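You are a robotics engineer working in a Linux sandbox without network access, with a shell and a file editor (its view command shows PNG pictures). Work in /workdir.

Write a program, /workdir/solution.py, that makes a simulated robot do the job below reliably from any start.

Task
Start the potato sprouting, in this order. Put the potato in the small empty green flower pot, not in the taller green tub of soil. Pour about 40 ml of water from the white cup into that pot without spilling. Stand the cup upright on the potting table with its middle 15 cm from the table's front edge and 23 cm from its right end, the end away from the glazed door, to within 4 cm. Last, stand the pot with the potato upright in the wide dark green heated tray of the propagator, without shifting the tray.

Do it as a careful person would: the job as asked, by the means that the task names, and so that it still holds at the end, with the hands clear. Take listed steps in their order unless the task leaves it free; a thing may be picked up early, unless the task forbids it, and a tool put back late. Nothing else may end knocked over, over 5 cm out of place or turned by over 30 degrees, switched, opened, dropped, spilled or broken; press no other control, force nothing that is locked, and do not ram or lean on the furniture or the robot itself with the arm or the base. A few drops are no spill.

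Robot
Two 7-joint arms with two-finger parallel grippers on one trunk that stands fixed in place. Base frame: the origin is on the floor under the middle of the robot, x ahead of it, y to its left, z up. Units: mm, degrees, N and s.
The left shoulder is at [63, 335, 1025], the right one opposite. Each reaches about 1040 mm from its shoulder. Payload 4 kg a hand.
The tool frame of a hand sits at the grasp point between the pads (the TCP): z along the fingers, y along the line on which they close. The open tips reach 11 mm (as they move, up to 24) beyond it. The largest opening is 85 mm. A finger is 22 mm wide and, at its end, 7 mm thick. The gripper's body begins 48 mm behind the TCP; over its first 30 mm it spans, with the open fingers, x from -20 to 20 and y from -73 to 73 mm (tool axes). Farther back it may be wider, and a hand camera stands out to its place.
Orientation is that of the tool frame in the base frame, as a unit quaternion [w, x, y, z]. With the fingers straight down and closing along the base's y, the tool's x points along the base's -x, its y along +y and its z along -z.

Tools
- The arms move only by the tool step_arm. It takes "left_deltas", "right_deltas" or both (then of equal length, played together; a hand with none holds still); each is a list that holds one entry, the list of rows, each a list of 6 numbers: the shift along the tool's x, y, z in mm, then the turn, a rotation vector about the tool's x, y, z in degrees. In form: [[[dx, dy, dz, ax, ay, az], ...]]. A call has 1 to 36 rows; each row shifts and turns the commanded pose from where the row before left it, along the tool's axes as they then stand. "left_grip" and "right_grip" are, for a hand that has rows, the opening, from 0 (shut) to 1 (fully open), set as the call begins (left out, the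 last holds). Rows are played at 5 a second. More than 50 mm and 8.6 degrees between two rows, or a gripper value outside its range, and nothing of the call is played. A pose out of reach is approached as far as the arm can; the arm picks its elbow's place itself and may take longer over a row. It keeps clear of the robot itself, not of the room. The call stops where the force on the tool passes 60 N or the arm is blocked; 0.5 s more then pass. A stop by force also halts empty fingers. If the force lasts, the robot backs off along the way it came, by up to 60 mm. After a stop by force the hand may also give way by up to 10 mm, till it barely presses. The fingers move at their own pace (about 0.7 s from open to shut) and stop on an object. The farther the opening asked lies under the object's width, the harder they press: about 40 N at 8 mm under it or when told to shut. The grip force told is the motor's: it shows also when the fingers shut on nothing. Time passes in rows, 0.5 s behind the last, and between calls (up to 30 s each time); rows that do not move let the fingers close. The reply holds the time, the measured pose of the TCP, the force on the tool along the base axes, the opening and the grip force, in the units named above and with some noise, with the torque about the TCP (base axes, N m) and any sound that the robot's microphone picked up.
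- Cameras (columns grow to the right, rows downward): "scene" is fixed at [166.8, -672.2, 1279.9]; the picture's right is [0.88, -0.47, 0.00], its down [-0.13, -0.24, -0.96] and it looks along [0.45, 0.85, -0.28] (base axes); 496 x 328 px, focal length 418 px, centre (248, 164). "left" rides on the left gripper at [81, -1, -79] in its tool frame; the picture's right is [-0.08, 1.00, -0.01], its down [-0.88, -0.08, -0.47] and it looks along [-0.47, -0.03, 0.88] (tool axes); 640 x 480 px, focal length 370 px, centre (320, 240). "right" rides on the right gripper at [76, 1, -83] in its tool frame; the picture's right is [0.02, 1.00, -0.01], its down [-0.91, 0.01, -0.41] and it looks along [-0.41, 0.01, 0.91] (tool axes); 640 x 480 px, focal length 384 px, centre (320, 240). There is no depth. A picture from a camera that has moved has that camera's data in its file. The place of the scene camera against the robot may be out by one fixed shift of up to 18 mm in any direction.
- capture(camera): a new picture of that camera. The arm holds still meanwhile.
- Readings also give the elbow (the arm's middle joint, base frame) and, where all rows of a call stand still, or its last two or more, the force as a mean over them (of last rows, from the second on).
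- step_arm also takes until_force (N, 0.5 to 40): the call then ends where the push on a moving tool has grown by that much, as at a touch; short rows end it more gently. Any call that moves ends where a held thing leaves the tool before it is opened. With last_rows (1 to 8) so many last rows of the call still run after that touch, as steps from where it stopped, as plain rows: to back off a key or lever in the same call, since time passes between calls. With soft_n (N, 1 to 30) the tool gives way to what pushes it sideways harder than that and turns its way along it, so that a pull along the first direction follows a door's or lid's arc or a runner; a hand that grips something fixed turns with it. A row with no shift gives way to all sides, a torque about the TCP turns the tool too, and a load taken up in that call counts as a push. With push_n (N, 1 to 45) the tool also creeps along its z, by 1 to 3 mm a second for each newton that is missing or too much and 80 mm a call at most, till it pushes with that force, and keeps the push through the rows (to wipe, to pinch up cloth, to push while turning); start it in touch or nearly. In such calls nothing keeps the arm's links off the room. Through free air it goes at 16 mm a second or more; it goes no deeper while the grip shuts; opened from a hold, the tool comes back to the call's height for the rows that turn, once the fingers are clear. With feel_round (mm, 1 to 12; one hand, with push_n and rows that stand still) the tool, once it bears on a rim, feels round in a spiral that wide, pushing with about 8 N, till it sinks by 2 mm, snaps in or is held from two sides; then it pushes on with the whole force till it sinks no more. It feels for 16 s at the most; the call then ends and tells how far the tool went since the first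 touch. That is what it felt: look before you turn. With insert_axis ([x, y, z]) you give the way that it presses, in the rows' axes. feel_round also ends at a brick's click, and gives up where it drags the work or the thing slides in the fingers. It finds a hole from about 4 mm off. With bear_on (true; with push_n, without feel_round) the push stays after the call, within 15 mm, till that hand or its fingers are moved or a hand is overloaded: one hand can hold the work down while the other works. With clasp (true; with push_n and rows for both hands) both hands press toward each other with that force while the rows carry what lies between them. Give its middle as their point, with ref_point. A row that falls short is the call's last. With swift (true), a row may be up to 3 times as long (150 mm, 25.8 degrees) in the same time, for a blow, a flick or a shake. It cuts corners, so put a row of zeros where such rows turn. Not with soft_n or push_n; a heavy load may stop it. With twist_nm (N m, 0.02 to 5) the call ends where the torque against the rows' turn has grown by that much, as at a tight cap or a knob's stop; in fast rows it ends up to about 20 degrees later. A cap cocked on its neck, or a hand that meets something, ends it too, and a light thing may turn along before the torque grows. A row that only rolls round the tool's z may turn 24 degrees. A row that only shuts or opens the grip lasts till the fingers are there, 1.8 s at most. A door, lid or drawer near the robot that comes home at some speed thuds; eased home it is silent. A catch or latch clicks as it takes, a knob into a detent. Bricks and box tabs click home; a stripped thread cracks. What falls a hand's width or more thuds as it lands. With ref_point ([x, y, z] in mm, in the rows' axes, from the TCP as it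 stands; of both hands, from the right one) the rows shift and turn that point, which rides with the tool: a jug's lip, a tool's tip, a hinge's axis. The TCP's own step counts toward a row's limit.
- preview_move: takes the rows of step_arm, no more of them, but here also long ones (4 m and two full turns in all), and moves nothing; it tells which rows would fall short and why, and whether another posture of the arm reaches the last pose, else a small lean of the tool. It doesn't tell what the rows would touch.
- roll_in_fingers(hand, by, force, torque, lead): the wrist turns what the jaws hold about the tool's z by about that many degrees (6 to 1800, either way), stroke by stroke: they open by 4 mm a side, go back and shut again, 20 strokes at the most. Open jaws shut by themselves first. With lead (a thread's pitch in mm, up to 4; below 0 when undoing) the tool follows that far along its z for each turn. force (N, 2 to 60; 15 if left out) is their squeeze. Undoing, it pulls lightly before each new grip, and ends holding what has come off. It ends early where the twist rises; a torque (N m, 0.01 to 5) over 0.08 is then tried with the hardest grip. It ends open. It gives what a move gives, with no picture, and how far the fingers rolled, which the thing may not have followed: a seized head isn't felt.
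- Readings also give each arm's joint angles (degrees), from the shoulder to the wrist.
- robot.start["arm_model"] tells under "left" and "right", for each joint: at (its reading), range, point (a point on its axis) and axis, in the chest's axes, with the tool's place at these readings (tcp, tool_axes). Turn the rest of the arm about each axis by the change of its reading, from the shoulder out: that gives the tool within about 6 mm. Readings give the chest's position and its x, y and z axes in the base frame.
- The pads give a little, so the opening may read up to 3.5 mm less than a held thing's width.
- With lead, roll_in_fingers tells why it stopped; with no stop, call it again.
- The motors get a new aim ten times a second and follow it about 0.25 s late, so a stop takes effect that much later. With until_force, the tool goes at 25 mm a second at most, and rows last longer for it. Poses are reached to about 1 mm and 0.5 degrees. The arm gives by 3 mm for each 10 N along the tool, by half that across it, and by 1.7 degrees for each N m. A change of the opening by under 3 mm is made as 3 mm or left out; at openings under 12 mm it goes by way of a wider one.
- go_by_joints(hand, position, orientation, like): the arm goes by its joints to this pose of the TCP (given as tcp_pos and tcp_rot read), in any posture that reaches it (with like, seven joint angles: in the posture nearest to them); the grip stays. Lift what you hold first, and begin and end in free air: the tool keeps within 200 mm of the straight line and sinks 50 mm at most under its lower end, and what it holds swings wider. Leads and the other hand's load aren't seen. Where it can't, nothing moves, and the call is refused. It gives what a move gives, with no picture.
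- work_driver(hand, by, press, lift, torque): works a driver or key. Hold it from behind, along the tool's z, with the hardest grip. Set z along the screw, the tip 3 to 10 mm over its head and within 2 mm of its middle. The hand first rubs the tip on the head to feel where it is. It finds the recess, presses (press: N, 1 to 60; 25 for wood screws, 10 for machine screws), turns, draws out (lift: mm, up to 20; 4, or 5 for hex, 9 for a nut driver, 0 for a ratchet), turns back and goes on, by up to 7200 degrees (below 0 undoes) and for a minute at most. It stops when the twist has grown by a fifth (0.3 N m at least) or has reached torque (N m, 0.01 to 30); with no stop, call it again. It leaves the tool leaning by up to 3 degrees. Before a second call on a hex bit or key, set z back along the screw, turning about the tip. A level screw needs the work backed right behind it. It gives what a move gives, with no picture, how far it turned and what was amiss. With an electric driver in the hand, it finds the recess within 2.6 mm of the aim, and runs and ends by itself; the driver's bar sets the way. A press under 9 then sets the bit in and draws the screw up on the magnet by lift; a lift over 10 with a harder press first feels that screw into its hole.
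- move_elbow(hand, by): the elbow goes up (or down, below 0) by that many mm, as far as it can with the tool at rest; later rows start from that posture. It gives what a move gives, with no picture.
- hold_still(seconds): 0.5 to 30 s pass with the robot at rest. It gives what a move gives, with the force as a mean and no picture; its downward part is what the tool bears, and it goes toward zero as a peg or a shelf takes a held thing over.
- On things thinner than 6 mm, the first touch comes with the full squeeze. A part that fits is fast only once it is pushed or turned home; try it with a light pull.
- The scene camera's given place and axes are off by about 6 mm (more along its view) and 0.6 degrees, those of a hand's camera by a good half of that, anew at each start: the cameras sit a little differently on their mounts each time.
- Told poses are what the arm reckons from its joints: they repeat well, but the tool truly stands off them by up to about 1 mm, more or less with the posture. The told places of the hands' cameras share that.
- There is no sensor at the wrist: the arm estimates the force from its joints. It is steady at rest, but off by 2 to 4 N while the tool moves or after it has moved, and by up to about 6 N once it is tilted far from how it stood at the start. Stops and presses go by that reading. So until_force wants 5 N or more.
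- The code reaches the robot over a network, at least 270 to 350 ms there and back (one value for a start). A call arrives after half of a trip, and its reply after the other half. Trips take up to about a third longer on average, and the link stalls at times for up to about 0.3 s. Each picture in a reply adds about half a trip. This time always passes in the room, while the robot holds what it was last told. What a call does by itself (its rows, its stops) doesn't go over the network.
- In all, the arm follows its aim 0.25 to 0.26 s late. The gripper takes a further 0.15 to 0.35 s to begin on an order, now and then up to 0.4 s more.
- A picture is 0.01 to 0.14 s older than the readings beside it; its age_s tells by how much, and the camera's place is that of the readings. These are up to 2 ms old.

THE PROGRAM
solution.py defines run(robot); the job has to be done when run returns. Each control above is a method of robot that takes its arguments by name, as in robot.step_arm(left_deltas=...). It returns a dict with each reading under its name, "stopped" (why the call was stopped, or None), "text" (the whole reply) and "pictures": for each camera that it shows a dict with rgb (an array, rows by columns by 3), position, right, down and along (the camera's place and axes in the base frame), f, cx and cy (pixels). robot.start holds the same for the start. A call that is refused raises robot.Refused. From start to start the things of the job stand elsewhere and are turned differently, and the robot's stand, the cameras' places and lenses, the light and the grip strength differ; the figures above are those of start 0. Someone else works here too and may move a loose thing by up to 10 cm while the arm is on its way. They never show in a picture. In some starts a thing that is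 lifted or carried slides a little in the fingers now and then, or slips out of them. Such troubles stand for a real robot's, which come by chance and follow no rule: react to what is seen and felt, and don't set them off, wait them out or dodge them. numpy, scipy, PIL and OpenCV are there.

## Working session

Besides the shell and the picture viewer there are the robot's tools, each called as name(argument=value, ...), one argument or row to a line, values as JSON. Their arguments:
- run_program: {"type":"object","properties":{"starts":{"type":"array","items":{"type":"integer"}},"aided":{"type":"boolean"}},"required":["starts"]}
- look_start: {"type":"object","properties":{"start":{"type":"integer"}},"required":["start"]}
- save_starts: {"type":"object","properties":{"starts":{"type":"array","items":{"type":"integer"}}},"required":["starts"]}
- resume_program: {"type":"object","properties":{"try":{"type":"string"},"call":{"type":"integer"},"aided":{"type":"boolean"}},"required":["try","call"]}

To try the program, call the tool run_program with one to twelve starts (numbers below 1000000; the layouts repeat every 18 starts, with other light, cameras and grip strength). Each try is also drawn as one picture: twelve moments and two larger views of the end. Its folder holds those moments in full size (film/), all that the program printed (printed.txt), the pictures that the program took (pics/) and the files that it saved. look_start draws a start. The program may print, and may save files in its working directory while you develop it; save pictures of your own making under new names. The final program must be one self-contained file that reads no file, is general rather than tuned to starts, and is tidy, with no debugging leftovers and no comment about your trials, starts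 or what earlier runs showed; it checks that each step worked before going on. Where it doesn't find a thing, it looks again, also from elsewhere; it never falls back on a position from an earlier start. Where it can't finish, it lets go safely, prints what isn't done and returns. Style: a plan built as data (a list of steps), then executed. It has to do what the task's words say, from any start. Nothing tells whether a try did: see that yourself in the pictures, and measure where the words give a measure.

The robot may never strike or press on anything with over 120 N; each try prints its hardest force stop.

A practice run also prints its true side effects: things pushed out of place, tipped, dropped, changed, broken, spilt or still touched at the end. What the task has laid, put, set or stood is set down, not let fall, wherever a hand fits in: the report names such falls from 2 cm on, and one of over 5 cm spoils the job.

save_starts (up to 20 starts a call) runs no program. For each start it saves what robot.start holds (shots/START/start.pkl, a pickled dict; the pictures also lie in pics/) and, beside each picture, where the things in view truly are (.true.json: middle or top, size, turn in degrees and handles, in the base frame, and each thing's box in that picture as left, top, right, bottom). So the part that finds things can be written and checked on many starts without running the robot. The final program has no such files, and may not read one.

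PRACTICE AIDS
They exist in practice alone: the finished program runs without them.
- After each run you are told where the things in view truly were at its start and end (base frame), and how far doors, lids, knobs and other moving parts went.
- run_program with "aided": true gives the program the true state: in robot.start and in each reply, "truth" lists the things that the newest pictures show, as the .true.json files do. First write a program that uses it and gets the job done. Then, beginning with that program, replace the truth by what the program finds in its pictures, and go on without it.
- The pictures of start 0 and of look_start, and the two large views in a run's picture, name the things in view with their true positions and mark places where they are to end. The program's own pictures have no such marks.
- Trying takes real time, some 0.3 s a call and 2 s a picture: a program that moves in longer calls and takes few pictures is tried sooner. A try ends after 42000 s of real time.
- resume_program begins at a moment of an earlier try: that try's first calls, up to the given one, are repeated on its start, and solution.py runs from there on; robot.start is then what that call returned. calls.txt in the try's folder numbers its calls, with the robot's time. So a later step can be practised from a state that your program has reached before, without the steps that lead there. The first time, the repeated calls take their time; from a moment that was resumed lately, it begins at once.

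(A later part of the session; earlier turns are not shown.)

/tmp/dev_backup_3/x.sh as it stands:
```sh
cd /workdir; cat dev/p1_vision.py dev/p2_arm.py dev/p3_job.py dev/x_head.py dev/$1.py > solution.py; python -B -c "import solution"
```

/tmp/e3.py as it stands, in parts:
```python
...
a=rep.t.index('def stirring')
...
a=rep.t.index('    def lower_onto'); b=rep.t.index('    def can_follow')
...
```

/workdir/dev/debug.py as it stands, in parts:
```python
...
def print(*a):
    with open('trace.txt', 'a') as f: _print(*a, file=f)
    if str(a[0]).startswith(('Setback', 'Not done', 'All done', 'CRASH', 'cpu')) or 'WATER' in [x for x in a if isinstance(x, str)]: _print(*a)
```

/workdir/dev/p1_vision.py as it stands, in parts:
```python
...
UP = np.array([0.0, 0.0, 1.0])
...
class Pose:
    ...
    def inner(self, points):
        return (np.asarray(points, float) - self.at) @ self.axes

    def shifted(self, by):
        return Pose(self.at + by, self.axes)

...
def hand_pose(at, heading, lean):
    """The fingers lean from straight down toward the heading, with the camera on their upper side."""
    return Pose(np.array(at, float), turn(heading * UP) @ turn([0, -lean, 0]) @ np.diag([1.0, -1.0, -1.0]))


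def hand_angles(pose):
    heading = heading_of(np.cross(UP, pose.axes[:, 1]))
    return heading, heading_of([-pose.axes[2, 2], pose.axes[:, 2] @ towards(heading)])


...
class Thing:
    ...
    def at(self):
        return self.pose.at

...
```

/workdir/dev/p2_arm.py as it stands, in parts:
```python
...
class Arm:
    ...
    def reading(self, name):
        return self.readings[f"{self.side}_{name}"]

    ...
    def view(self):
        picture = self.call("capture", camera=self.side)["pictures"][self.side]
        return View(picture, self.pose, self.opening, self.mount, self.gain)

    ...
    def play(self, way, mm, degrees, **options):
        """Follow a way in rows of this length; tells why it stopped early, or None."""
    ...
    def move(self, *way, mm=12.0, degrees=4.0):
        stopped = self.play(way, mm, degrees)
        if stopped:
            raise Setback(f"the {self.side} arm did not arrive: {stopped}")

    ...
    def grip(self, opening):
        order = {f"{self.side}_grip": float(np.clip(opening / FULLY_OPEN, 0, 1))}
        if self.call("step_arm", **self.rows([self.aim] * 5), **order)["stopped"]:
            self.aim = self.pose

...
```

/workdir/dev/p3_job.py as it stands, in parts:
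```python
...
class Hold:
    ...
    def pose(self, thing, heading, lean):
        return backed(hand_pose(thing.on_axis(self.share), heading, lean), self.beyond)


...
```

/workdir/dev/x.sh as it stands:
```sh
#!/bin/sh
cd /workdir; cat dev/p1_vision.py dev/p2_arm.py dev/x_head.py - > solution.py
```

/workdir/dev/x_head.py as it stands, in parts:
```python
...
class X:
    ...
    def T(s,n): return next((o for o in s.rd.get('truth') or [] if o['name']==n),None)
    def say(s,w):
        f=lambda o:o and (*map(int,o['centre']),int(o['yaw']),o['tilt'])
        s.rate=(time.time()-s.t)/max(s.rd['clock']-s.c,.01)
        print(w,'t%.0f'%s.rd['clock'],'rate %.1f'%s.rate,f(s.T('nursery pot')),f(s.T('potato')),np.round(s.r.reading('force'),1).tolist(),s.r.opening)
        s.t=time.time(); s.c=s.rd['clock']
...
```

```bash
cd /workdir && python - <<'E'
import cv2,glob,numpy as np
ims=[]
for r,ns in (('1042',(28,31,33,37,41,46)),('1041',(28,31,33,37,41,44))):
    fs=sorted(glob.glob(f'runs/058_start{r}/pics/*_left.png'))
    print([f[-12:-9] for f in fs][:22])
    for f in fs[9:15]:
        im=cv2.imread(f); cv2.putText(im,r+' '+f[-12:-9],(5,30),0,1,(255,0,255),2); ims.append(im)
im=np.vstack([np.hstack(ims[i:i+3]) for i in range(0,12,3)])
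cv2.imwrite('/tmp/m.png',cv2.resize(im,None,fx=.7,fy=.7,interpolation=cv2.INTER_AREA))
E
```

```text
['000', '006', '008', '010', '013', '016', '018', '023', '026', '028', '031', '033', '037', '041', '047', '048', '053', '056', '058', '061', '063', '067']
['000', '006', '008', '010', '013', '016', '018', '023', '026', '028', '031', '033', '037', '041', '044', '048', '052', '056', '059', '063', '067', '071']
```

View /tmp/m.png

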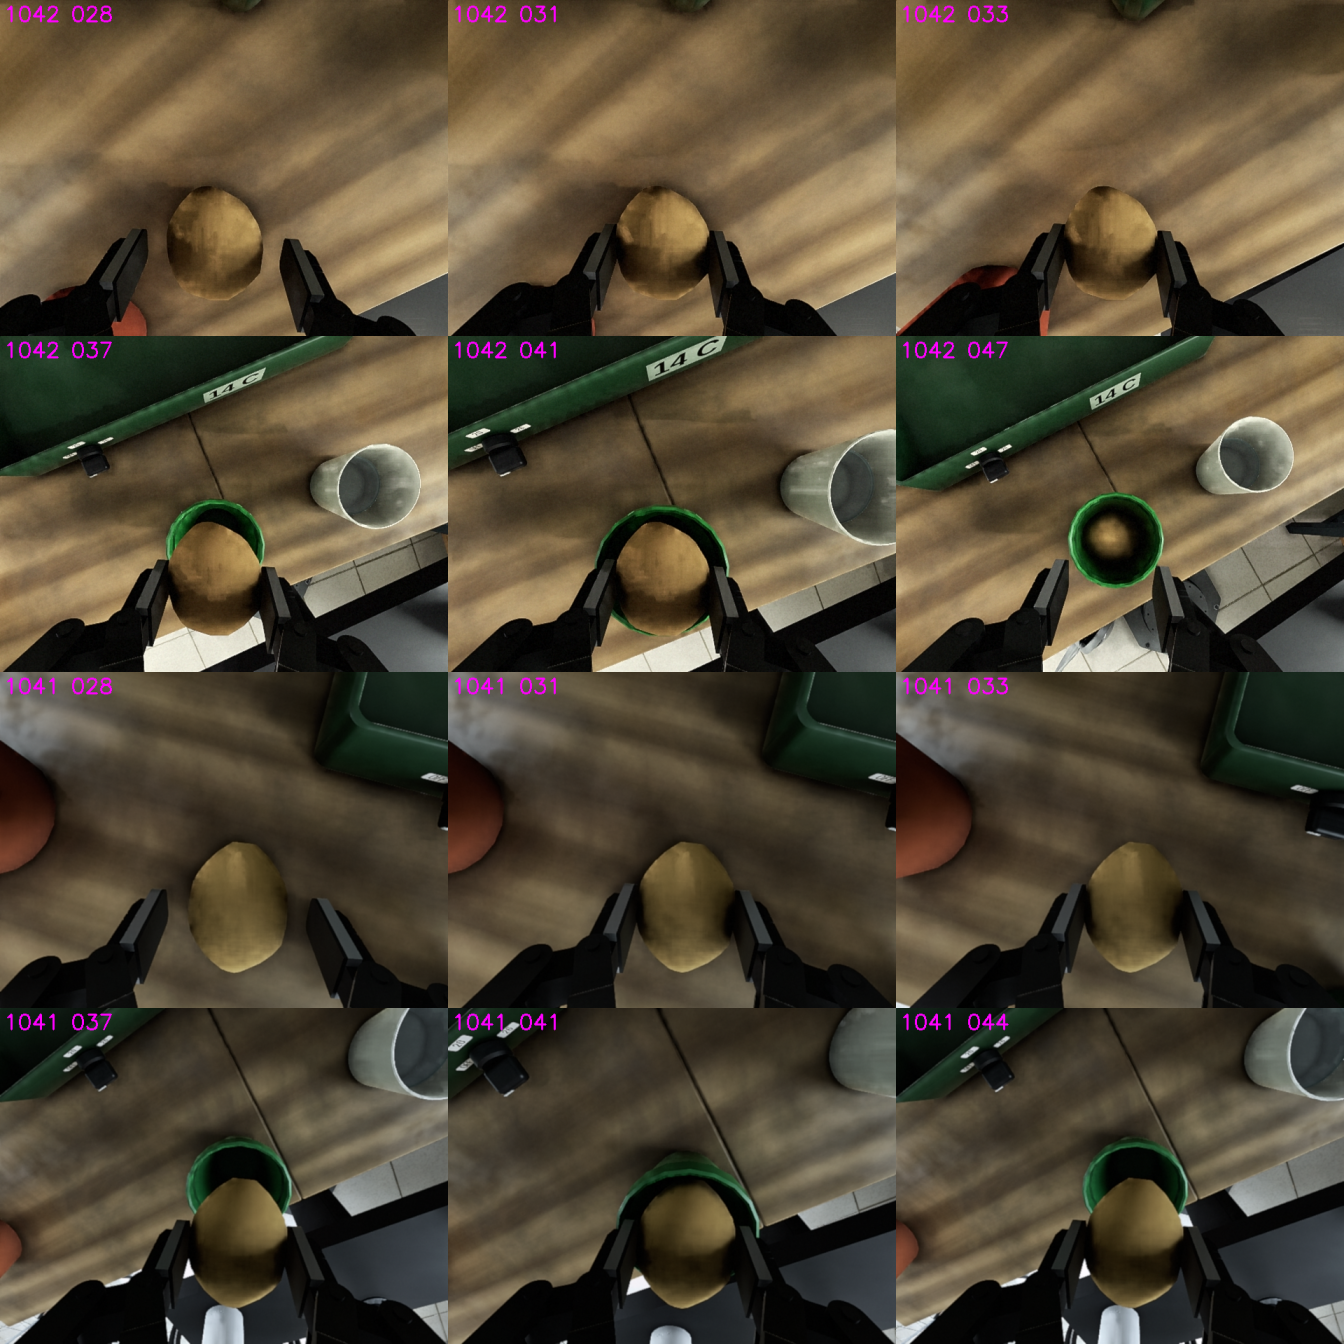

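```bash
cd /workdir && sh dev/x.sh <<'E'
def run(robot):
    x=X(robot); a=x.l
    a.view(); x.say('before'); print(x.T('potato'), x.T('nursery pot'), a.pose.at, hand_angles(a.pose), a.opening)
    a.grip(a.opening+5); a.view(); x.say('open')
    a.grip(a.opening-8); a.move(a.aim.shifted(60*UP)); a.view(); x.say('up')
E
```

```text
(no output)
```

resume_program(
  try="058_start1042",
  call=32,
  aided=true,
)

```text
start 1042: the program ran to its end; ended at 69 s after 6 calls; force stops 0; side effects: potato was dropped, not set down; picture: runs/059_start1042/film.png
truly, at the start (base frame, mm): potato middle [541.0, 257.0, 931.0], turned -31.0 degrees; nursery pot middle [482.0, 25.0, 943.0], turned -146.0 degrees; degreaser cup middle [469.0, -114.0, 942.0], turned -94.0 degrees; potting table top top [477.0, 5.0, 907.0], turned -94.0 degrees; propagator tray top [716.0, -9.0, 911.0], turned -94.0 degrees; grow light switch middle [665.0, -136.0, 1249.0], turned to -14.0 degrees (shut -14.0, open 14.0); propagator heat dial middle [600.0, 98.0, 933.0], turned to 0.0 degrees (shut 0.0, open 180.0); clay pot middle [530.0, 397.0, 961.0], turned -87.0 degrees; heated propagator middle [726.0, -10.0, 1085.0], turned -94.0 degrees
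truly, at the end (base frame, mm): potato middle [475.0, 33.0, 938.0], turned 37.0 degrees; nursery pot middle [473.0, 32.0, 943.0], turned -150.0 degrees; degreaser cup middle [469.0, -114.0, 942.0], turned -94.0 degrees; potting table top top [477.0, 5.0, 907.0], turned -94.0 degrees; propagator tray top [716.0, -9.0, 911.0], turned -94.0 degrees; propagator heat dial middle [600.0, 98.0, 933.0], turned to 0.0 degrees (shut 0.0, open 180.0); heated propagator middle [726.0, -10.0, 1085.0], turned -94.0 degrees; grow light switch middle [665.0, -136.0, 1249.0], turned to -14.0 degrees (shut -14.0, open 14.0); garden rag middle [693.0, -384.0, 909.0], its own corners [[606.0, -337.0, 908.0], [606.0, -338.0, 910.0], [783.0, -352.0, 910.0], [784.0, -351.0, 908.0]], 57% lying open; clay pot middle [530.0, 397.0, 961.0], turned -87.0 degrees; heated propagator plug middle [867.0, -319.0, 1087.0], turned -94.0 degrees; chervil drawer middle [772.0, -712.0, 1252.0], slid to 0.0 (shut 0.0, open 115.0); cress drawer middle [772.0, -712.0, 1180.0], slid to 0.0 (shut 0.0, open 115.0)
truly, parts that move: grow light switch turns from -14 (shut) to 14 (open) degrees: -14 at the start, -14 to -14 on the way, -14 at the end; propagator heat dial turns from 0 (shut) to 180 (open) degrees: 0 at the start, 0 to 0 on the way, 0 at the end; chervil drawer slides from 0 (shut) to 115 (open) mm: 0 at the start, 0 to 0 on the way, 0 at the end; cress drawer slides from 0 (shut) to 115 (open) mm: 0 at the start, 0 to 0 on the way, 0 at the end; key safe door turns from 0 (shut) to 110 (open) degrees: 0 at the start, 0 to 0 on the way, 0 at the end
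before t61 rate 133.1 (482, 25, 943, -146, 0) (481, 24, 986, -16, 18) [0.9, -0.4, 0.7] 85.0
{'name': 'potato', 'centre': [481.0, 24.0, 986.0], 'size': [65.0, 53.0, 48.0], 'yaw': -16.0, 'tilt': 18, 'foot_top_z': [951.0, 1020.0]} {'name': 'nursery pot', 'centre': [482.0, 25.0, 943.0], 'size': [80.0, 80.0, 72.0], 'yaw': -146.0, 'tilt': 0, 'foot_top_z': [907.0, 979.0]} [ 476.5   27.4 1002.3] (-30.19431723318163, 14.921851005592895) 51.9
open t64 rate 1.3 (473, 32, 943, -150, 0) (475, 33, 938, 37, 41) [0.8, -0.6, 0.4] 85.0
up t68 rate 1.2 (473, 32, 943, -150, 0) (475, 33, 938, 37, 41) [0.8, -0.5, 0.5] 85.0
```

```bash
cd /workdir && sh dev/x.sh <<'E'
def run(robot):
    x=X(robot); a=x.l
    a.view(); c=np.array(x.T('potato')['centre']); inner=a.pose.inner(c); print('in hand',inner)
    pot=np.array(x.T('nursery pot')['centre'])
    ax=hand_pose(c,-30,0).axes
    goal=Pose(np.r_[pot[:2],pot[2]+36+8]-ax@(inner*[0,0,1]),ax)
    a.move(a.aim.shifted(5*UP),goal,mm=3)
    for i in range(10):
        a.play([a.aim.shifted(-2.5*UP)],1.25,2)
        a.view(); print('tip depth',round(pot[2]+36-(a.pose.at[2]-21.1),1),'lag',round(a.pose.at[2]-a.aim.at[2],1),a.reading('force'),x.T('potato')['centre'],x.T('nursery pot')['centre'],a.opening,a.reading('gripper_force'))
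        if a.pose.at[2]-a.aim.at[2]>3.5: break
E
```

```text
(no output)
```

resume_program(
  try="058_start1042",
  call=32,
  aided=true,
)

```text
start 1042: the program ran to its end; ended at 75 s after 14 calls; force stops 0; side effects: potato is still touched; nursery pot is still touched; picture: runs/060_start1042/film.png
truly, at the start (base frame, mm): potato middle [541.0, 257.0, 931.0], turned -31.0 degrees; nursery pot middle [482.0, 25.0, 943.0], turned -146.0 degrees; degreaser cup middle [469.0, -114.0, 942.0], turned -94.0 degrees; potting table top top [477.0, 5.0, 907.0], turned -94.0 degrees; propagator tray top [716.0, -9.0, 911.0], turned -94.0 degrees; grow light switch middle [665.0, -136.0, 1249.0], turned to -14.0 degrees (shut -14.0, open 14.0); propagator heat dial middle [600.0, 98.0, 933.0], turned to 0.0 degrees (shut 0.0, open 180.0); clay pot middle [530.0, 397.0, 961.0], turned -87.0 degrees; heated propagator middle [726.0, -10.0, 1085.0], turned -94.0 degrees
truly, at the end (base frame, mm): potato middle [484.0, 24.0, 976.0], turned -16.0 degrees; nursery pot middle [483.0, 25.0, 943.0], turned -146.0 degrees; degreaser cup middle [469.0, -114.0, 942.0], turned -94.0 degrees; propagator tray top [716.0, -9.0, 911.0], turned -94.0 degrees; propagator heat dial middle [600.0, 98.0, 933.0], turned to 0.0 degrees (shut 0.0, open 180.0); heated propagator middle [726.0, -10.0, 1085.0], turned -94.0 degrees; grow light switch middle [665.0, -136.0, 1249.0], turned to -14.0 degrees (shut -14.0, open 14.0); clay pot middle [530.0, 397.0, 961.0], turned -87.0 degrees; garden rag middle [693.0, -384.0, 909.0], its own corners [[606.0, -337.0, 908.0], [606.0, -338.0, 910.0], [783.0, -352.0, 910.0], [784.0, -351.0, 908.0]], 57%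 lying open; heated propagator plug middle [867.0, -319.0, 1087.0], turned -94.0 degrees; chervil drawer middle [772.0, -712.0, 1252.0], slid to 0.0 (shut 0.0, open 115.0); cress drawer middle [772.0, -712.0, 1180.0], slid to 0.0 (shut 0.0, open 115.0)
truly, parts that move: grow light switch turns from -14 (shut) to 14 (open) degrees: -14 at the start, -14 to -14 on the way, -14 at the end; propagator heat dial turns from 0 (shut) to 180 (open) degrees: 0 at the start, 0 to 0 on the way, 0 at the end; chervil drawer slides from 0 (shut) to 115 (open) mm: 0 at the start, 0 to 0 on the way, 0 at the end; cress drawer slides from 0 (shut) to 115 (open) mm: 0 at the start, 0 to 0 on the way, 0 at the end
in hand [ 1.46124385  0.53698084 16.94775554]
tip depth -1.9 lag 0.6 [-1.0, -0.1, -1.6] [483.0, 24.0, 985.0] [482.0, 25.0, 943.0] 51.9 25.2
tip depth 0.7 lag 0.5 [-1.0, -0.8, -1.7] [484.0, 24.0, 982.0] [482.0, 25.0, 943.0] 51.9 25.2
tip depth 3.4 lag 0.3 [-1.0, -1.2, -1.4] [484.0, 24.0, 979.0] [482.0, 25.0, 943.0] 51.9 25.4
tip depth 5.6 lag 0.6 [-0.6, -1.5, -0.7] [484.0, 24.0, 977.0] [482.0, 25.0, 943.0] 51.9 25.1
tip depth 6.8 lag 1.9 [-1.0, -2.1, 2.0] [484.0, 24.0, 976.0] [483.0, 25.0, 943.0] 51.9 25.4
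tip depth 6.9 lag 4.3 [-0.3, -2.2, 4.9] [484.0, 24.0, 976.0] [483.0, 25.0, 943.0] 51.9 25.6
```

```bash
cd /workdir && sh dev/x.sh <<'E'
def run(robot):
    x=X(robot); a=x.l
    a.view(); c=np.array(x.T('potato')['centre']); inner=a.pose.inner(c); print('in hand',inner)
    pot=np.array(x.T('nursery pot')['centre'])
    ax=hand_pose(c,-30,0).axes
    goal=Pose(np.r_[pot[:2],pot[2]+36+8]-ax@(inner*[0,0,1]),ax)
    a.move(a.aim.shifted(5*UP),goal,mm=3)
    def say(w):
        a.view(); print(w,'tip depth',round(pot[2]+36-(a.pose.at[2]-21.1),1),'lag',round(a.pose.at[2]-a.aim.at[2],1),a.reading('force'),x.T('potato')['centre'],x.T('potato')['tilt'],x.T('nursery pot')['centre'],x.T('nursery pot')['tilt'],a.opening,a.reading('gripper_force'))
    print(a.play([a.aim.shifted(-30*UP)],1.0,2,until_force=5)); say('touch')
    a.move(a.aim.shifted(2*UP)); say('back')
    w=a.opening
    for d in (0.5,1.2,2,3):
        a.grip(w+d); say('open %s'%d)
        if x.T('potato')['centre'][2]<960: break
    a.grip(w-8); say('shut'); a.move(a.aim.shifted(60*UP)); say('up')
E
```

```text
(no output)
```

resume_program(
  try="058_start1042",
  call=32,
  aided=true,
)

```text
start 1042: the program ran to its end; ended at 78 s after 12 calls; force stops 0; side effects: none; picture: runs/061_start1042/film.png
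truly, at the start (base frame, mm): potato middle [541.0, 257.0, 931.0], turned -31.0 degrees; nursery pot middle [482.0, 25.0, 943.0], turned -146.0 degrees; degreaser cup middle [469.0, -114.0, 942.0], turned -94.0 degrees; potting table top top [477.0, 5.0, 907.0], turned -94.0 degrees; propagator tray top [716.0, -9.0, 911.0], turned -94.0 degrees; grow light switch middle [665.0, -136.0, 1249.0], turned to -14.0 degrees (shut -14.0, open 14.0); propagator heat dial middle [600.0, 98.0, 933.0], turned to 0.0 degrees (shut 0.0, open 180.0); clay pot middle [530.0, 397.0, 961.0], turned -87.0 degrees; heated propagator middle [726.0, -10.0, 1085.0], turned -94.0 degrees
truly, at the end (base frame, mm): potato middle [485.0, 24.0, 938.0], turned -2.0 degrees; nursery pot middle [482.0, 25.0, 943.0], turned -143.0 degrees; degreaser cup middle [469.0, -114.0, 942.0], turned -94.0 degrees; potting table top top [477.0, 5.0, 907.0], turned -94.0 degrees; propagator tray top [716.0, -9.0, 911.0], turned -94.0 degrees; propagator heat dial middle [600.0, 98.0, 933.0], turned to 0.0 degrees (shut 0.0, open 180.0); heated propagator middle [726.0, -10.0, 1085.0], turned -94.0 degrees; grow light switch middle [665.0, -136.0, 1249.0], turned to -14.0 degrees (shut -14.0, open 14.0); garden rag middle [693.0, -384.0, 909.0], its own corners [[606.0, -337.0, 908.0], [606.0, -338.0, 910.0], [783.0, -352.0, 910.0], [784.0, -351.0, 908.0]], 57% lying open; clay pot middle [530.0, 397.0, 961.0], turned -87.0 degrees; heated propagator plug middle [867.0, -319.0, 1087.0], turned -94.0 degrees; chervil drawer middle [772.0, -712.0, 1252.0], slid to 0.0 (shut 0.0, open 115.0); cress drawer middle [772.0, -712.0, 1180.0], slid to 0.0 (shut 0.0, open 115.0)
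truly, parts that move: grow light switch turns from -14 (shut) to 14 (open) degrees: -14 at the start, -14 to -14 on the way, -14 at the end; propagator heat dial turns from 0 (shut) to 180 (open) degrees: 0 at the start, 0 to 0 on the way, 0 at the end; chervil drawer slides from 0 (shut) to 115 (open) mm: 0 at the start, 0 to 0 on the way, 0 at the end; cress drawer slides from 0 (shut) to 115 (open) mm: 0 at the start, 0 to 0 on the way, 0 at the end
in hand [ 1.46124385  0.53698084 16.94775554]
stopped in row 15 (left hand): the force on the tool changed by as much as was asked; the commanded pose now lies on the row's line, as far along as the tool got
touch tip depth 6.2 lag 0.0 [-1.3, -1.1, -1.9] [483.0, 24.0, 977.0] 3 [483.0, 25.0, 943.0] 0 51.9 25.3
back tip depth 4.7 lag -0.5 [-0.7, -1.2, -2.8] [483.0, 24.0, 978.0] 3 [483.0, 25.0, 943.0] 0 51.9 25.6
open 0.5 tip depth 4.4 lag -0.2 [-1.3, -0.4, -1.6] [485.0, 24.0, 938.0] 42 [482.0, 25.0, 943.0] 0 51.3 0.2
shut tip depth 4.4 lag -0.2 [-1.4, -0.3, -1.6] [485.0, 24.0, 938.0] 42 [482.0, 25.0, 943.0] 0 44.4 0.0
up tip depth -56.1 lag 0.3 [0.0, 0.4, -0.8] [485.0, 24.0, 938.0] 42 [482.0, 25.0, 943.0] 0 44.4 0.1
```

```bash
cd /workdir && sed -n 165,233p runs/058_start1034/calls.txt | tr '\n' ';'; python - <<'E'
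import cv2,glob,json,numpy as np
ims=[]
fs=sorted(glob.glob('runs/058_start1034/pics/*_right.png'))
for f in fs:
    j=json.load(open(f[:-3]+'json')); k=[k for k in j if 'pos' in k][0]; print(f[-13:-10],np.round(j[k]).astype(int).tolist(),end='; ')
E
```

```text
165 300.9 s step_arm;166 303.8 s move_elbow;167 304.1 s capture;168 305.7 s step_arm;169 308.6 s step_arm;170 310.3 s step_arm;171 311.6 s hold_still;172 312.0 s capture;173 315.1 s step_arm;174 317.6 s step_arm;175 318.0 s capture;176 323.7 s step_arm;177 325.6 s step_arm;178 326.3 s preview_move;179 331.6 s step_arm;180 331.9 s capture;181 334.9 s step_arm;182 335.3 s capture;183 337.3 s step_arm;184 337.7 s capture;185 340.2 s step_arm;186 340.6 s capture;187 342.4 s step_arm;188 342.8 s capture;189 343.5 s preview_move;190 345.2 s step_arm;191 347.7 s step_arm;192 350.2 s step_arm;193 350.6 s capture;194 352.6 s step_arm;195 353.2 s preview_move;196 354.9 s step_arm;197 355.2 s capture;198 357.3 s step_arm;199 357.7 s capture;200 359.8 s step_arm;201 360.2 s capture;202 362.9 s step_arm;203 363.2 s capture;204 365.2 s step_arm;205 365.5 s capture;206 366.2 s preview_move;207 372.2 s step_arm;208 372.5 s capture;209 374.0 s step_arm;210 377.1 s step_arm;211 378.7 s step_arm;212 380.0 s hold_still;213 380.5 s capture;214 381.0 s capture;215 383.6 s hold_still;216 384.0 s capture;217 386.6 s hold_still;218 386.9 s capture;219 389.9 s step_arm;220 391.9 s step_arm;221 393.4 s hold_still;222 393.7 s capture;223 396.3 s hold_still;224 396.6 s capture;225 399.2 s hold_still;226 399.6 s capture;227 402.1 s step_arm;228 404.6 s step_arm;229 405.0 s capture;230 405.6 s capture;231 410.1 s step_arm;232 410.4 s capture;233 410.9 s capture;000 [283, -88, 1252]; 003 [529, -409, 1318]; 116 [420, -45, 1045]; 118 [419, -6, 1039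]; 120 [419, 34, 1032]; 122 [419, 34, 1033]; 137 [419, 34, 1033]; 140 [419, 34, 1033]; 141 [419, 34, 1033]; 143 [419, 34, 1033]; 144 [419, 34, 1033]; 146 [419, 34, 1033]; 147 [419, 34, 1033]; 150 [419, 34, 1033]; 151 [419, 34, 1033]; 153 [419, 34, 1033]; 155 [419, 34, 1042]; 157 [419, 34, 1041]; 158 [419, 34, 1041]; 161 [419, 34, 1041]; 162 [419, 34, 1041]; 164 [419, 34, 1041]; 165 [419, 34, 1041]; 167 [419, 34, 1041]; 169 [419, 34, 1041]; 170 [419, 34, 1041]; 176 [420, 34, 1032]; 177 [420, 34, 1032]; 179 [420, 34, 1032]; 181 [420, 34, 1032]; 186 [420, 34, 1032]; 188 [420, 34, 1032]; 190 [420, 34, 1032]; 193 [420, -54, 1044]; 214 [378, 84, 1114]; 216 [401, 98, 1084]; 218 [424, 112, 1054]; 220 [425, 112, 1055]; 222 [424, 112, 1074]; 228 [373, 81, 1194]; 232 [375, 70, 1113]; 234 [398, 83, 1083]; 236 [422, 97, 1054]; 239 [422, 97, 1055]; 241 [422, 96, 1074]; 244 [672, 80, 1079]; 249 [669, 78, 1059]; 250 [669, 78, 1059]; 253 [669, 78, 1059]; 255 [669, 78, 1059]; 259 [669, 78, 1059]; 261 [669, 78, 1059]; 263 [669, 78, 1059]; 267 [617, 48, 1123]; 268 [617, 48, 1123]; 270 [527, -409, 1306]; 271 [527, -409, 1306]; 
```

View /workdir/runs/058_start1034/film.png

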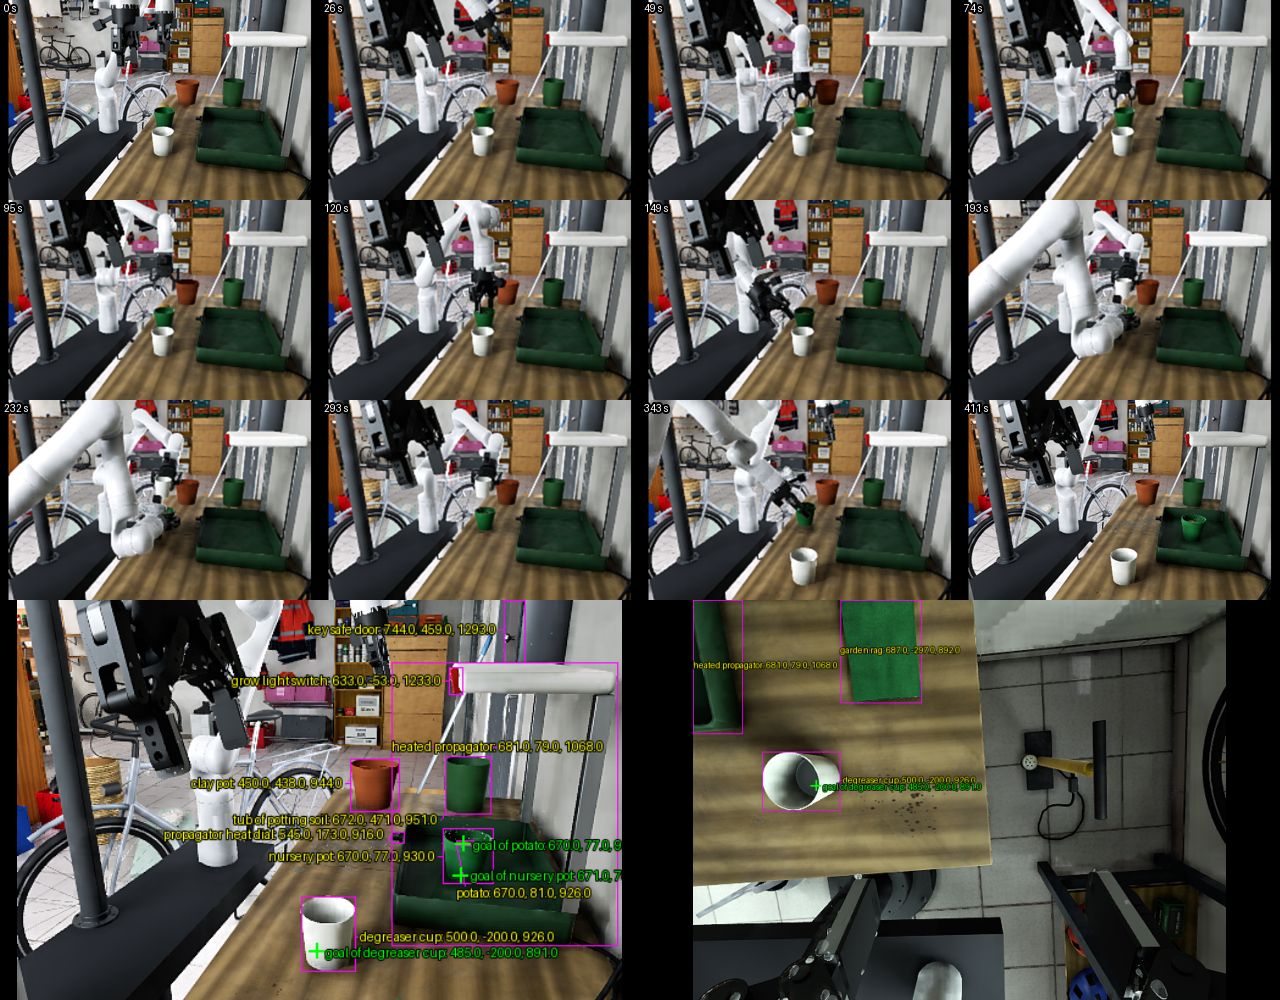

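```bash
cd /workdir && sed -n 20,75p runs/058_start1034/calls.txt | tr '\n' ';'; python - <<'E'
import cv2,glob,json,numpy as np
ims=[]
for n in (193,214,220,222,228,232):
    im=cv2.imread(f'runs/058_start1034/pics/{n}_right.png'); cv2.putText(im,str(n),(5,30),0,1,(255,0,255),2); ims.append(im)
im=np.vstack([np.hstack(ims[i:i+3]) for i in range(0,6,3)])
cv2.imwrite('/tmp/m.png',cv2.resize(im,None,fx=.8,fy=.8,interpolation=cv2.INTER_AREA))
for r in ('1034','1036'):
  print()
  for f in sorted(glob.glob(f'runs/058_start{r}/pics/*_left.png'))[7:34]:
    j=json.load(open(f[:-3]+'json')); k=[k for k in j if 'pos' in k][0]; print(f[-12:-9],np.round(j[k]).astype(int).tolist(),end='; ')
E
sh dev/x.sh <<'E'
def run(robot):
    print(robot.start['text'][:1500])
E
```

```text
20 43.3 s capture;21 45.5 s step_arm;22 45.9 s capture;23 49.3 s step_arm;24 49.6 s capture;25 51.6 s step_arm;26 53.7 s step_arm;27 56.2 s step_arm;28 59.1 s step_arm;29 59.4 s capture;30 60.1 s capture;31 62.5 s step_arm;32 63.3 s preview_move;33 66.6 s step_arm;34 66.9 s capture;35 69.0 s step_arm;36 69.3 s capture;37 71.4 s step_arm;38 71.7 s capture;39 74.4 s step_arm;40 76.7 s step_arm;41 77.1 s capture;42 79.0 s step_arm;43 81.3 s step_arm;44 83.9 s step_arm;45 87.1 s step_arm;46 87.5 s capture;47 88.1 s capture;48 91.2 s step_arm;49 91.9 s preview_move;50 94.7 s step_arm;51 95.0 s capture;52 97.2 s step_arm;53 97.6 s capture;54 99.8 s step_arm;55 100.2 s capture;56 102.9 s step_arm;57 103.2 s capture;58 105.2 s step_arm;59 105.6 s capture;60 106.5 s preview_move;61 111.8 s step_arm;62 112.1 s capture;63 114.4 s step_arm;64 116.9 s step_arm;65 117.3 s capture;66 119.9 s step_arm;67 122.2 s step_arm;68 124.3 s step_arm;69 126.6 s step_arm;70 126.9 s capture;71 127.6 s capture;72 130.8 s step_arm;73 138.2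 s go_by_joints;74 140.7 s step_arm;75 141.2 s preview_move;
023 [384, 228, 1106]; 026 [389, 218, 1066]; 028 [391, 210, 1029]; 031 [391, 209, 1029]; 037 [423, 101, 1145]; 038 [423, 101, 1145]; 043 [368, 263, 1108]; 046 [371, 250, 1072]; 048 [375, 232, 1037]; 052 [375, 232, 1037]; 059 [422, 102, 1146]; 060 [422, 101, 1146]; 065 [366, 268, 1107]; 067 [373, 251, 1071]; 070 [376, 234, 1036]; 072 [376, 234, 1036]; 075 [376, 234, 1056]; 079 [488, 62, 1112]; 082 [489, 62, 1062]; 089 [424, 100, 1146]; 090 [424, 100, 1146]; 098 [385, -52, 1096]; 100 [415, -62, 1071]; 102 [445, -70, 1044]; 105 [444, -70, 1044]; 107 [444, -70, 1064]; 111 [364, 203, 1143]; 
023 [508, 204, 1116]; 026 [523, 191, 1080]; 028 [536, 179, 1044]; 031 [536, 179, 1045]; 033 [536, 179, 1065]; 041 [482, 85, 1153]; 042 [482, 85, 1153]; 047 [482, 85, 1153]; 048 [482, 85, 1153]; 053 [482, 85, 1153]; 054 [482, 85, 1153]; 059 [569, 214, 1115]; 061 [584, 208, 1079]; 063 [602, 203, 1043]; 066 [601, 201, 1046]; 068 [601, 202, 1063]; 072 [545, 46, 1119]; 076 [544, 41, 1070]; 082 [480, 81, 1153]; 083 [480, 81, 1153]; 088 [445, -71, 1103]; 090 [475, -63, 1077]; 093 [505, -55, 1051]; 095 [505, -55, 1051]; 098 [504, -55, 1070]; 102 [411, 180, 1149]; 117 [411, 182, 1148]; 
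```

View /tmp/m.png

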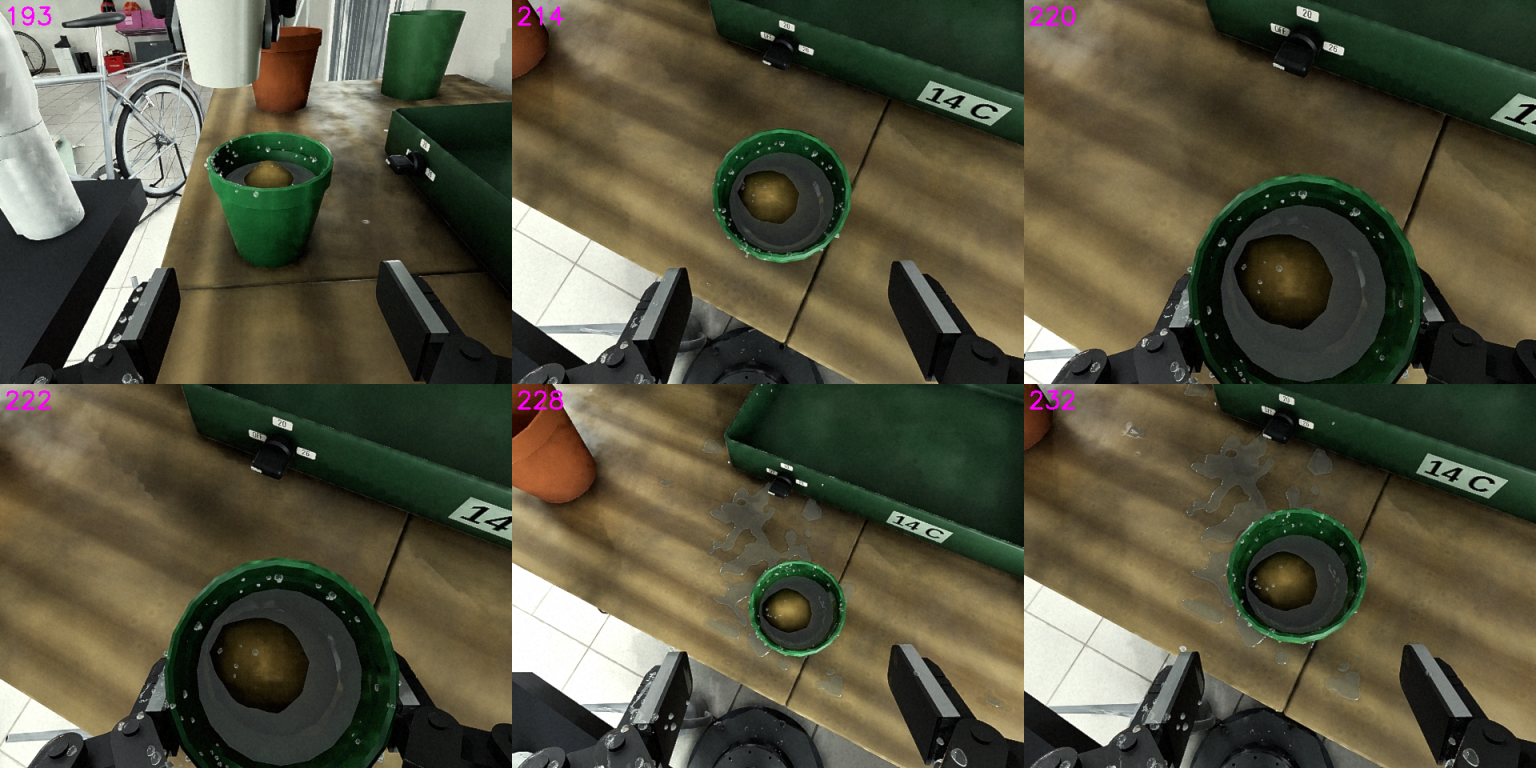

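resume_program(
  try="058_start1034",
  call=190,
  aided=true,
)

```text
start 1034: the program ran to its end; ended at 345 s after 0 calls; force stops 0; side effects: spilled 7 ml or g; something was spilt; picture: runs/062_start1034/film.png
truly, at the start (base frame, mm): potato middle [375.0, 259.0, 914.0], turned 101.0 degrees; nursery pot middle [419.0, 107.0, 926.0], turned 138.0 degrees; degreaser cup middle [461.0, -68.0, 926.0], turned 59.0 degrees; potting table top top [431.0, 68.0, 891.0], turned -87.0 degrees; propagator tray top [671.0, 78.0, 894.0], turned -87.0 degrees; grow light switch middle [633.0, -53.0, 1233.0], turned to -14.0 degrees (shut -14.0, open 14.0); clay pot middle [450.0, 438.0, 944.0], turned -93.0 degrees; propagator heat dial middle [545.0, 173.0, 916.0], turned to 0.0 degrees (shut 0.0, open 180.0); heated propagator middle [681.0, 79.0, 1068.0], turned -87.0 degrees; tub of potting soil middle [672.0, 471.0, 951.0], turned -128.0 degrees; key safe door middle [744.0, 459.0, 1293.0], turned to 0.0 degrees (shut 0.0, open 110.0)
truly, at the end (base frame, mm): potato middle [421.0, 98.0, 923.0], turned 122.0 degrees; nursery pot middle [421.0, 95.0, 926.0], turned 160.0 degrees; degreaser cup middle [500.0, -200.0, 926.0], turned 47.0 degrees; potting table top top [431.0, 68.0, 891.0], turned -87.0 degrees; propagator tray top [671.0, 78.0, 894.0], turned -87.0 degrees; propagator heat dial middle [545.0, 173.0, 916.0], turned to 0.0 degrees (shut 0.0, open 180.0); clay pot middle [450.0, 438.0, 944.0], turned -93.0 degrees; key safe door middle [744.0, 459.0, 1293.0], turned to 0.0 degrees (shut 0.0, open 110.0); heated propagator middle [681.0, 79.0, 1068.0], turned -87.0 degrees; tub of potting soil middle [672.0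, 471.0, 951.0], turned -128.0 degrees; grow light switch middle [633.0, -53.0, 1233.0], turned to -14.0 degrees (shut -14.0, open 14.0)
truly, parts that move: grow light switch turns from -14 (shut) to 14 (open) degrees: -14 at the start, -14 to -14 on the way, -14 at the end; propagator heat dial turns from 0 (shut) to 180 (open) degrees: 0 at the start, 0 to 0 on the way, 0 at the end; key safe door turns from 0 (shut) to 110 (open) degrees: 0 at the start, 0 to 0 on the way, 0 at the end
clock: 345.2
left_tcp_pos: [471.0, 408.2, 1209.3]
left_tcp_rot: [-0.001, 0.992, -0.002, 0.127]
left_force: [-1.3, 1.1, 0.2]
left_torque: [-0.22, 0.04, 0.0]
left_gripper_width: 85.2
left_gripper_force: 0.0
left_joint angles: [105.9, -30.2, 73.1, 75.1, -143.1, -97.8, 158.7]
left_elbow: [126.1, 526.0, 1390.9]
right_tcp_pos: [418.6, 106.3, 1013.9]
right_tcp_rot: [-0.095, 0.901, 0.241, 0.347]
right_force: [1.7, -1.4, 0.9]
right_torque: [0.48, 0.18, 0.05]
right_gripper_width: 67.2
right_gripper_force: 0.0
right_joint angles: [44.6, 18.5, -21.8, 108.4, 63.0, 32.0, -82.3]
right_elbow: [158.0, -242.0, 1425.0]
right joints allow a turn about the tool's z of: [190.0, -260.0]
chest position: [0.2, 0.2, 1024.9]
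chest axes: [[1.0, 0.0, 0.0], [0.0, 1.0, 0.0], [0.0, 0.0, 1.0]]
stopped in row 5 (right hand): the held thing left the tool; the commanded pose is now the measured one
```

```bash
cd /workdir && sh dev/x.sh <<'E'
def run(robot):
    x=X(robot); a=x.r
    def say(w):
        a.view(); p=x.T('nursery pot'); print(w,a.readings['clock'],'z',round(a.pose.at[2],1),'in hand',np.round(a.pose.inner(p['centre']),1),p['tilt'],p['size'],a.opening,a.reading('gripper_force'))
    say('start')
    for i in range(6):
        print(a.play([a.aim.shifted(10*UP)],5,2)); say('up')
E
```

```text
(no output)
```

resume_program(
  try="058_start1034",
  call=188,
  aided=true,
)

```text
start 1034: the program ran to its end; ended at 355 s after 13 calls; force stops 0; side effects: none; picture: runs/063_start1034/film.png
truly, at the start (base frame, mm): potato middle [375.0, 259.0, 914.0], turned 101.0 degrees; nursery pot middle [419.0, 107.0, 926.0], turned 138.0 degrees; degreaser cup middle [461.0, -68.0, 926.0], turned 59.0 degrees; potting table top top [431.0, 68.0, 891.0], turned -87.0 degrees; propagator tray top [671.0, 78.0, 894.0], turned -87.0 degrees; grow light switch middle [633.0, -53.0, 1233.0], turned to -14.0 degrees (shut -14.0, open 14.0); clay pot middle [450.0, 438.0, 944.0], turned -93.0 degrees; propagator heat dial middle [545.0, 173.0, 916.0], turned to 0.0 degrees (shut 0.0, open 180.0); heated propagator middle [681.0, 79.0, 1068.0], turned -87.0 degrees; tub of potting soil middle [672.0, 471.0, 951.0], turned -128.0 degrees; key safe door middle [744.0, 459.0, 1293.0], turned to 0.0 degrees (shut 0.0, open 110.0)
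truly, at the end (base frame, mm): potato middle [377.0, 79.0, 922.0], turned -137.0 degrees; nursery pot middle [380.0, 80.0, 926.0], turned 171.0 degrees; degreaser cup middle [500.0, -200.0, 926.0], turned 47.0 degrees; potting table top top [431.0, 68.0, 891.0], turned -87.0 degrees; propagator tray top [671.0, 78.0, 894.0], turned -87.0 degrees; propagator heat dial middle [545.0, 173.0, 916.0], turned to 0.0 degrees (shut 0.0, open 180.0); clay pot middle [450.0, 438.0, 944.0], turned -93.0 degrees; key safe door middle [744.0, 459.0, 1293.0], turned to 0.0 degrees (shut 0.0, open 110.0); heated propagator middle [681.0, 79.0, 1068.0], turned -87.0 degrees; tub of potting soil middle [672.0, 471.0, 951.0], turned -128.0 degrees; grow light switch middle [633.0, -53.0, 1233.0], turned to -14.0 degrees (shut -14.0, open 14.0)
truly, parts that move: grow light switch turns from -14 (shut) to 14 (open) degrees: -14 at the start, -14 to -14 on the way, -14 at the end; propagator heat dial turns from 0 (shut) to 180 (open) degrees: 0 at the start, 0 to 0 on the way, 0 at the end; key safe door turns from 0 (shut) to 110 (open) degrees: 0 at the start, 0 to 0 on the way, 0 at the end
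start 342.8 z 960.2 in hand [-6.1  0.8 13.7] 0 [80.0, 80.0, 72.0] 73.2 15.0
stopped in row 2 (right hand): the held thing left the tool; the commanded pose is now the measured one
up 345.3 z 970.7 in hand [-63.9   4.2   2.4] 0 [80.0, 80.0, 72.0] 67.2 0.1
stopped in row 1 (right hand): the held thing left the tool; the commanded pose is now the measured one
up 346.7 z 974.7 in hand [-66.6   3.6   5.3] 0 [80.0, 80.0, 72.0] 67.2 0.0
None
up 348.6 z 984.9 in hand [-73.2   3.4  13.1] 0 [80.0, 80.0, 72.0] 67.2 0.1
None
up 350.5 z 995.2 in hand [-80.7   3.5  20.2] 0 [80.0, 80.0, 72.0] 67.2 0.0
None
up 352.3 z 1005.0 in hand [-86.7   3.9  28. ] 0 [80.0, 80.0, 72.0] 67.2 0.1
None
up 354.2 z 1014.7 in hand [-93.8   3.9  34.7] 0 [80.0, 80.0, 72.0] 67.2 0.0
```

```bash
cd /workdir && sh dev/x.sh <<'E'
def run(robot):
    x=X(robot); a=x.r
    def say(w):
        a.view(); p=x.T('nursery pot'); print(w,a.readings['clock'],'z',round(a.pose.at[2],1),'in hand',np.round(a.pose.inner(p['centre']),1),p['tilt'],p['size'],a.opening,a.reading('gripper_force'))
    say('start')
    for w in (63,58):
        a.grip(w); say('grip %d'%w)
    for i in range(4):
        print(a.play([a.aim.shifted(10*UP)],5,2)); say('up')
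E
```

```text
(no output)
```

resume_program(
  try="058_start1034",
  call=188,
  aided=true,
)

```text
start 1034: the program ran to its end; ended at 357 s after 13 calls; force stops 0; side effects: nursery pot is still touched; picture: runs/064_start1034/film.png
truly, at the start (base frame, mm): potato middle [375.0, 259.0, 914.0], turned 101.0 degrees; nursery pot middle [419.0, 107.0, 926.0], turned 138.0 degrees; degreaser cup middle [461.0, -68.0, 926.0], turned 59.0 degrees; potting table top top [431.0, 68.0, 891.0], turned -87.0 degrees; propagator tray top [671.0, 78.0, 894.0], turned -87.0 degrees; grow light switch middle [633.0, -53.0, 1233.0], turned to -14.0 degrees (shut -14.0, open 14.0); clay pot middle [450.0, 438.0, 944.0], turned -93.0 degrees; propagator heat dial middle [545.0, 173.0, 916.0], turned to 0.0 degrees (shut 0.0, open 180.0); heated propagator middle [681.0, 79.0, 1068.0], turned -87.0 degrees; tub of potting soil middle [672.0, 471.0, 951.0], turned -128.0 degrees; key safe door middle [744.0, 459.0, 1293.0], turned to 0.0 degrees (shut 0.0, open 110.0)
truly, at the end (base frame, mm): potato middle [418.0, 108.0, 978.0], turned 91.0 degrees; nursery pot middle [419.0, 106.0, 983.0], turned 140.0 degrees; degreaser cup middle [500.0, -200.0, 926.0], turned 47.0 degrees; potting table top top [431.0, 68.0, 891.0], turned -87.0 degrees; propagator tray top [671.0, 78.0, 894.0], turned -87.0 degrees; propagator heat dial middle [545.0, 173.0, 916.0], turned to 0.0 degrees (shut 0.0, open 180.0); clay pot middle [450.0, 438.0, 944.0], turned -93.0 degrees; key safe door middle [744.0, 459.0, 1293.0], turned to 0.0 degrees (shut 0.0, open 110.0); heated propagator middle [681.0, 79.0, 1068.0], turned -87.0 degrees; tub of potting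 soil middle [672.0, 471.0, 951.0], turned -128.0 degrees; grow light switch middle [633.0, -53.0, 1233.0], turned to -14.0 degrees (shut -14.0, open 14.0)
truly, parts that move: grow light switch turns from -14 (shut) to 14 (open) degrees: -14 at the start, -14 to -14 on the way, -14 at the end; propagator heat dial turns from 0 (shut) to 180 (open) degrees: 0 at the start, 0 to 0 on the way, 0 at the end; key safe door turns from 0 (shut) to 110 (open) degrees: 0 at the start, 0 to 0 on the way, 0 at the end
start 342.8 z 960.3 in hand [-6.3  1.  13.6] 0 [80.0, 80.0, 72.0] 73.2 15.2
grip 63 345.5 z 959.9 in hand [-6.2  1.4 14.5] 0 [80.0, 80.0, 72.0] 72.9 24.4
grip 58 347.9 z 960.0 in hand [-6.3  1.5 14.6] 0 [80.0, 80.0, 72.0] 72.9 24.6
None
up 350.5 z 970.3 in hand [-11.4   1.4  13. ] 10 [80.0, 80.0, 72.0] 72.0 26.1
None
up 352.3 z 980.4 in hand [-11.5   0.9  13.1] 10 [80.0, 80.0, 72.0] 72.0 24.9
None
up 354.2 z 990.6 in hand [-11.5   1.2  13.3] 10 [80.0, 80.0, 72.0] 72.0 24.9
None
up 356.1 z 1000.3 in hand [-11.3   1.   13.1] 10 [80.0, 80.0, 72.0] 72.0 24.9
```

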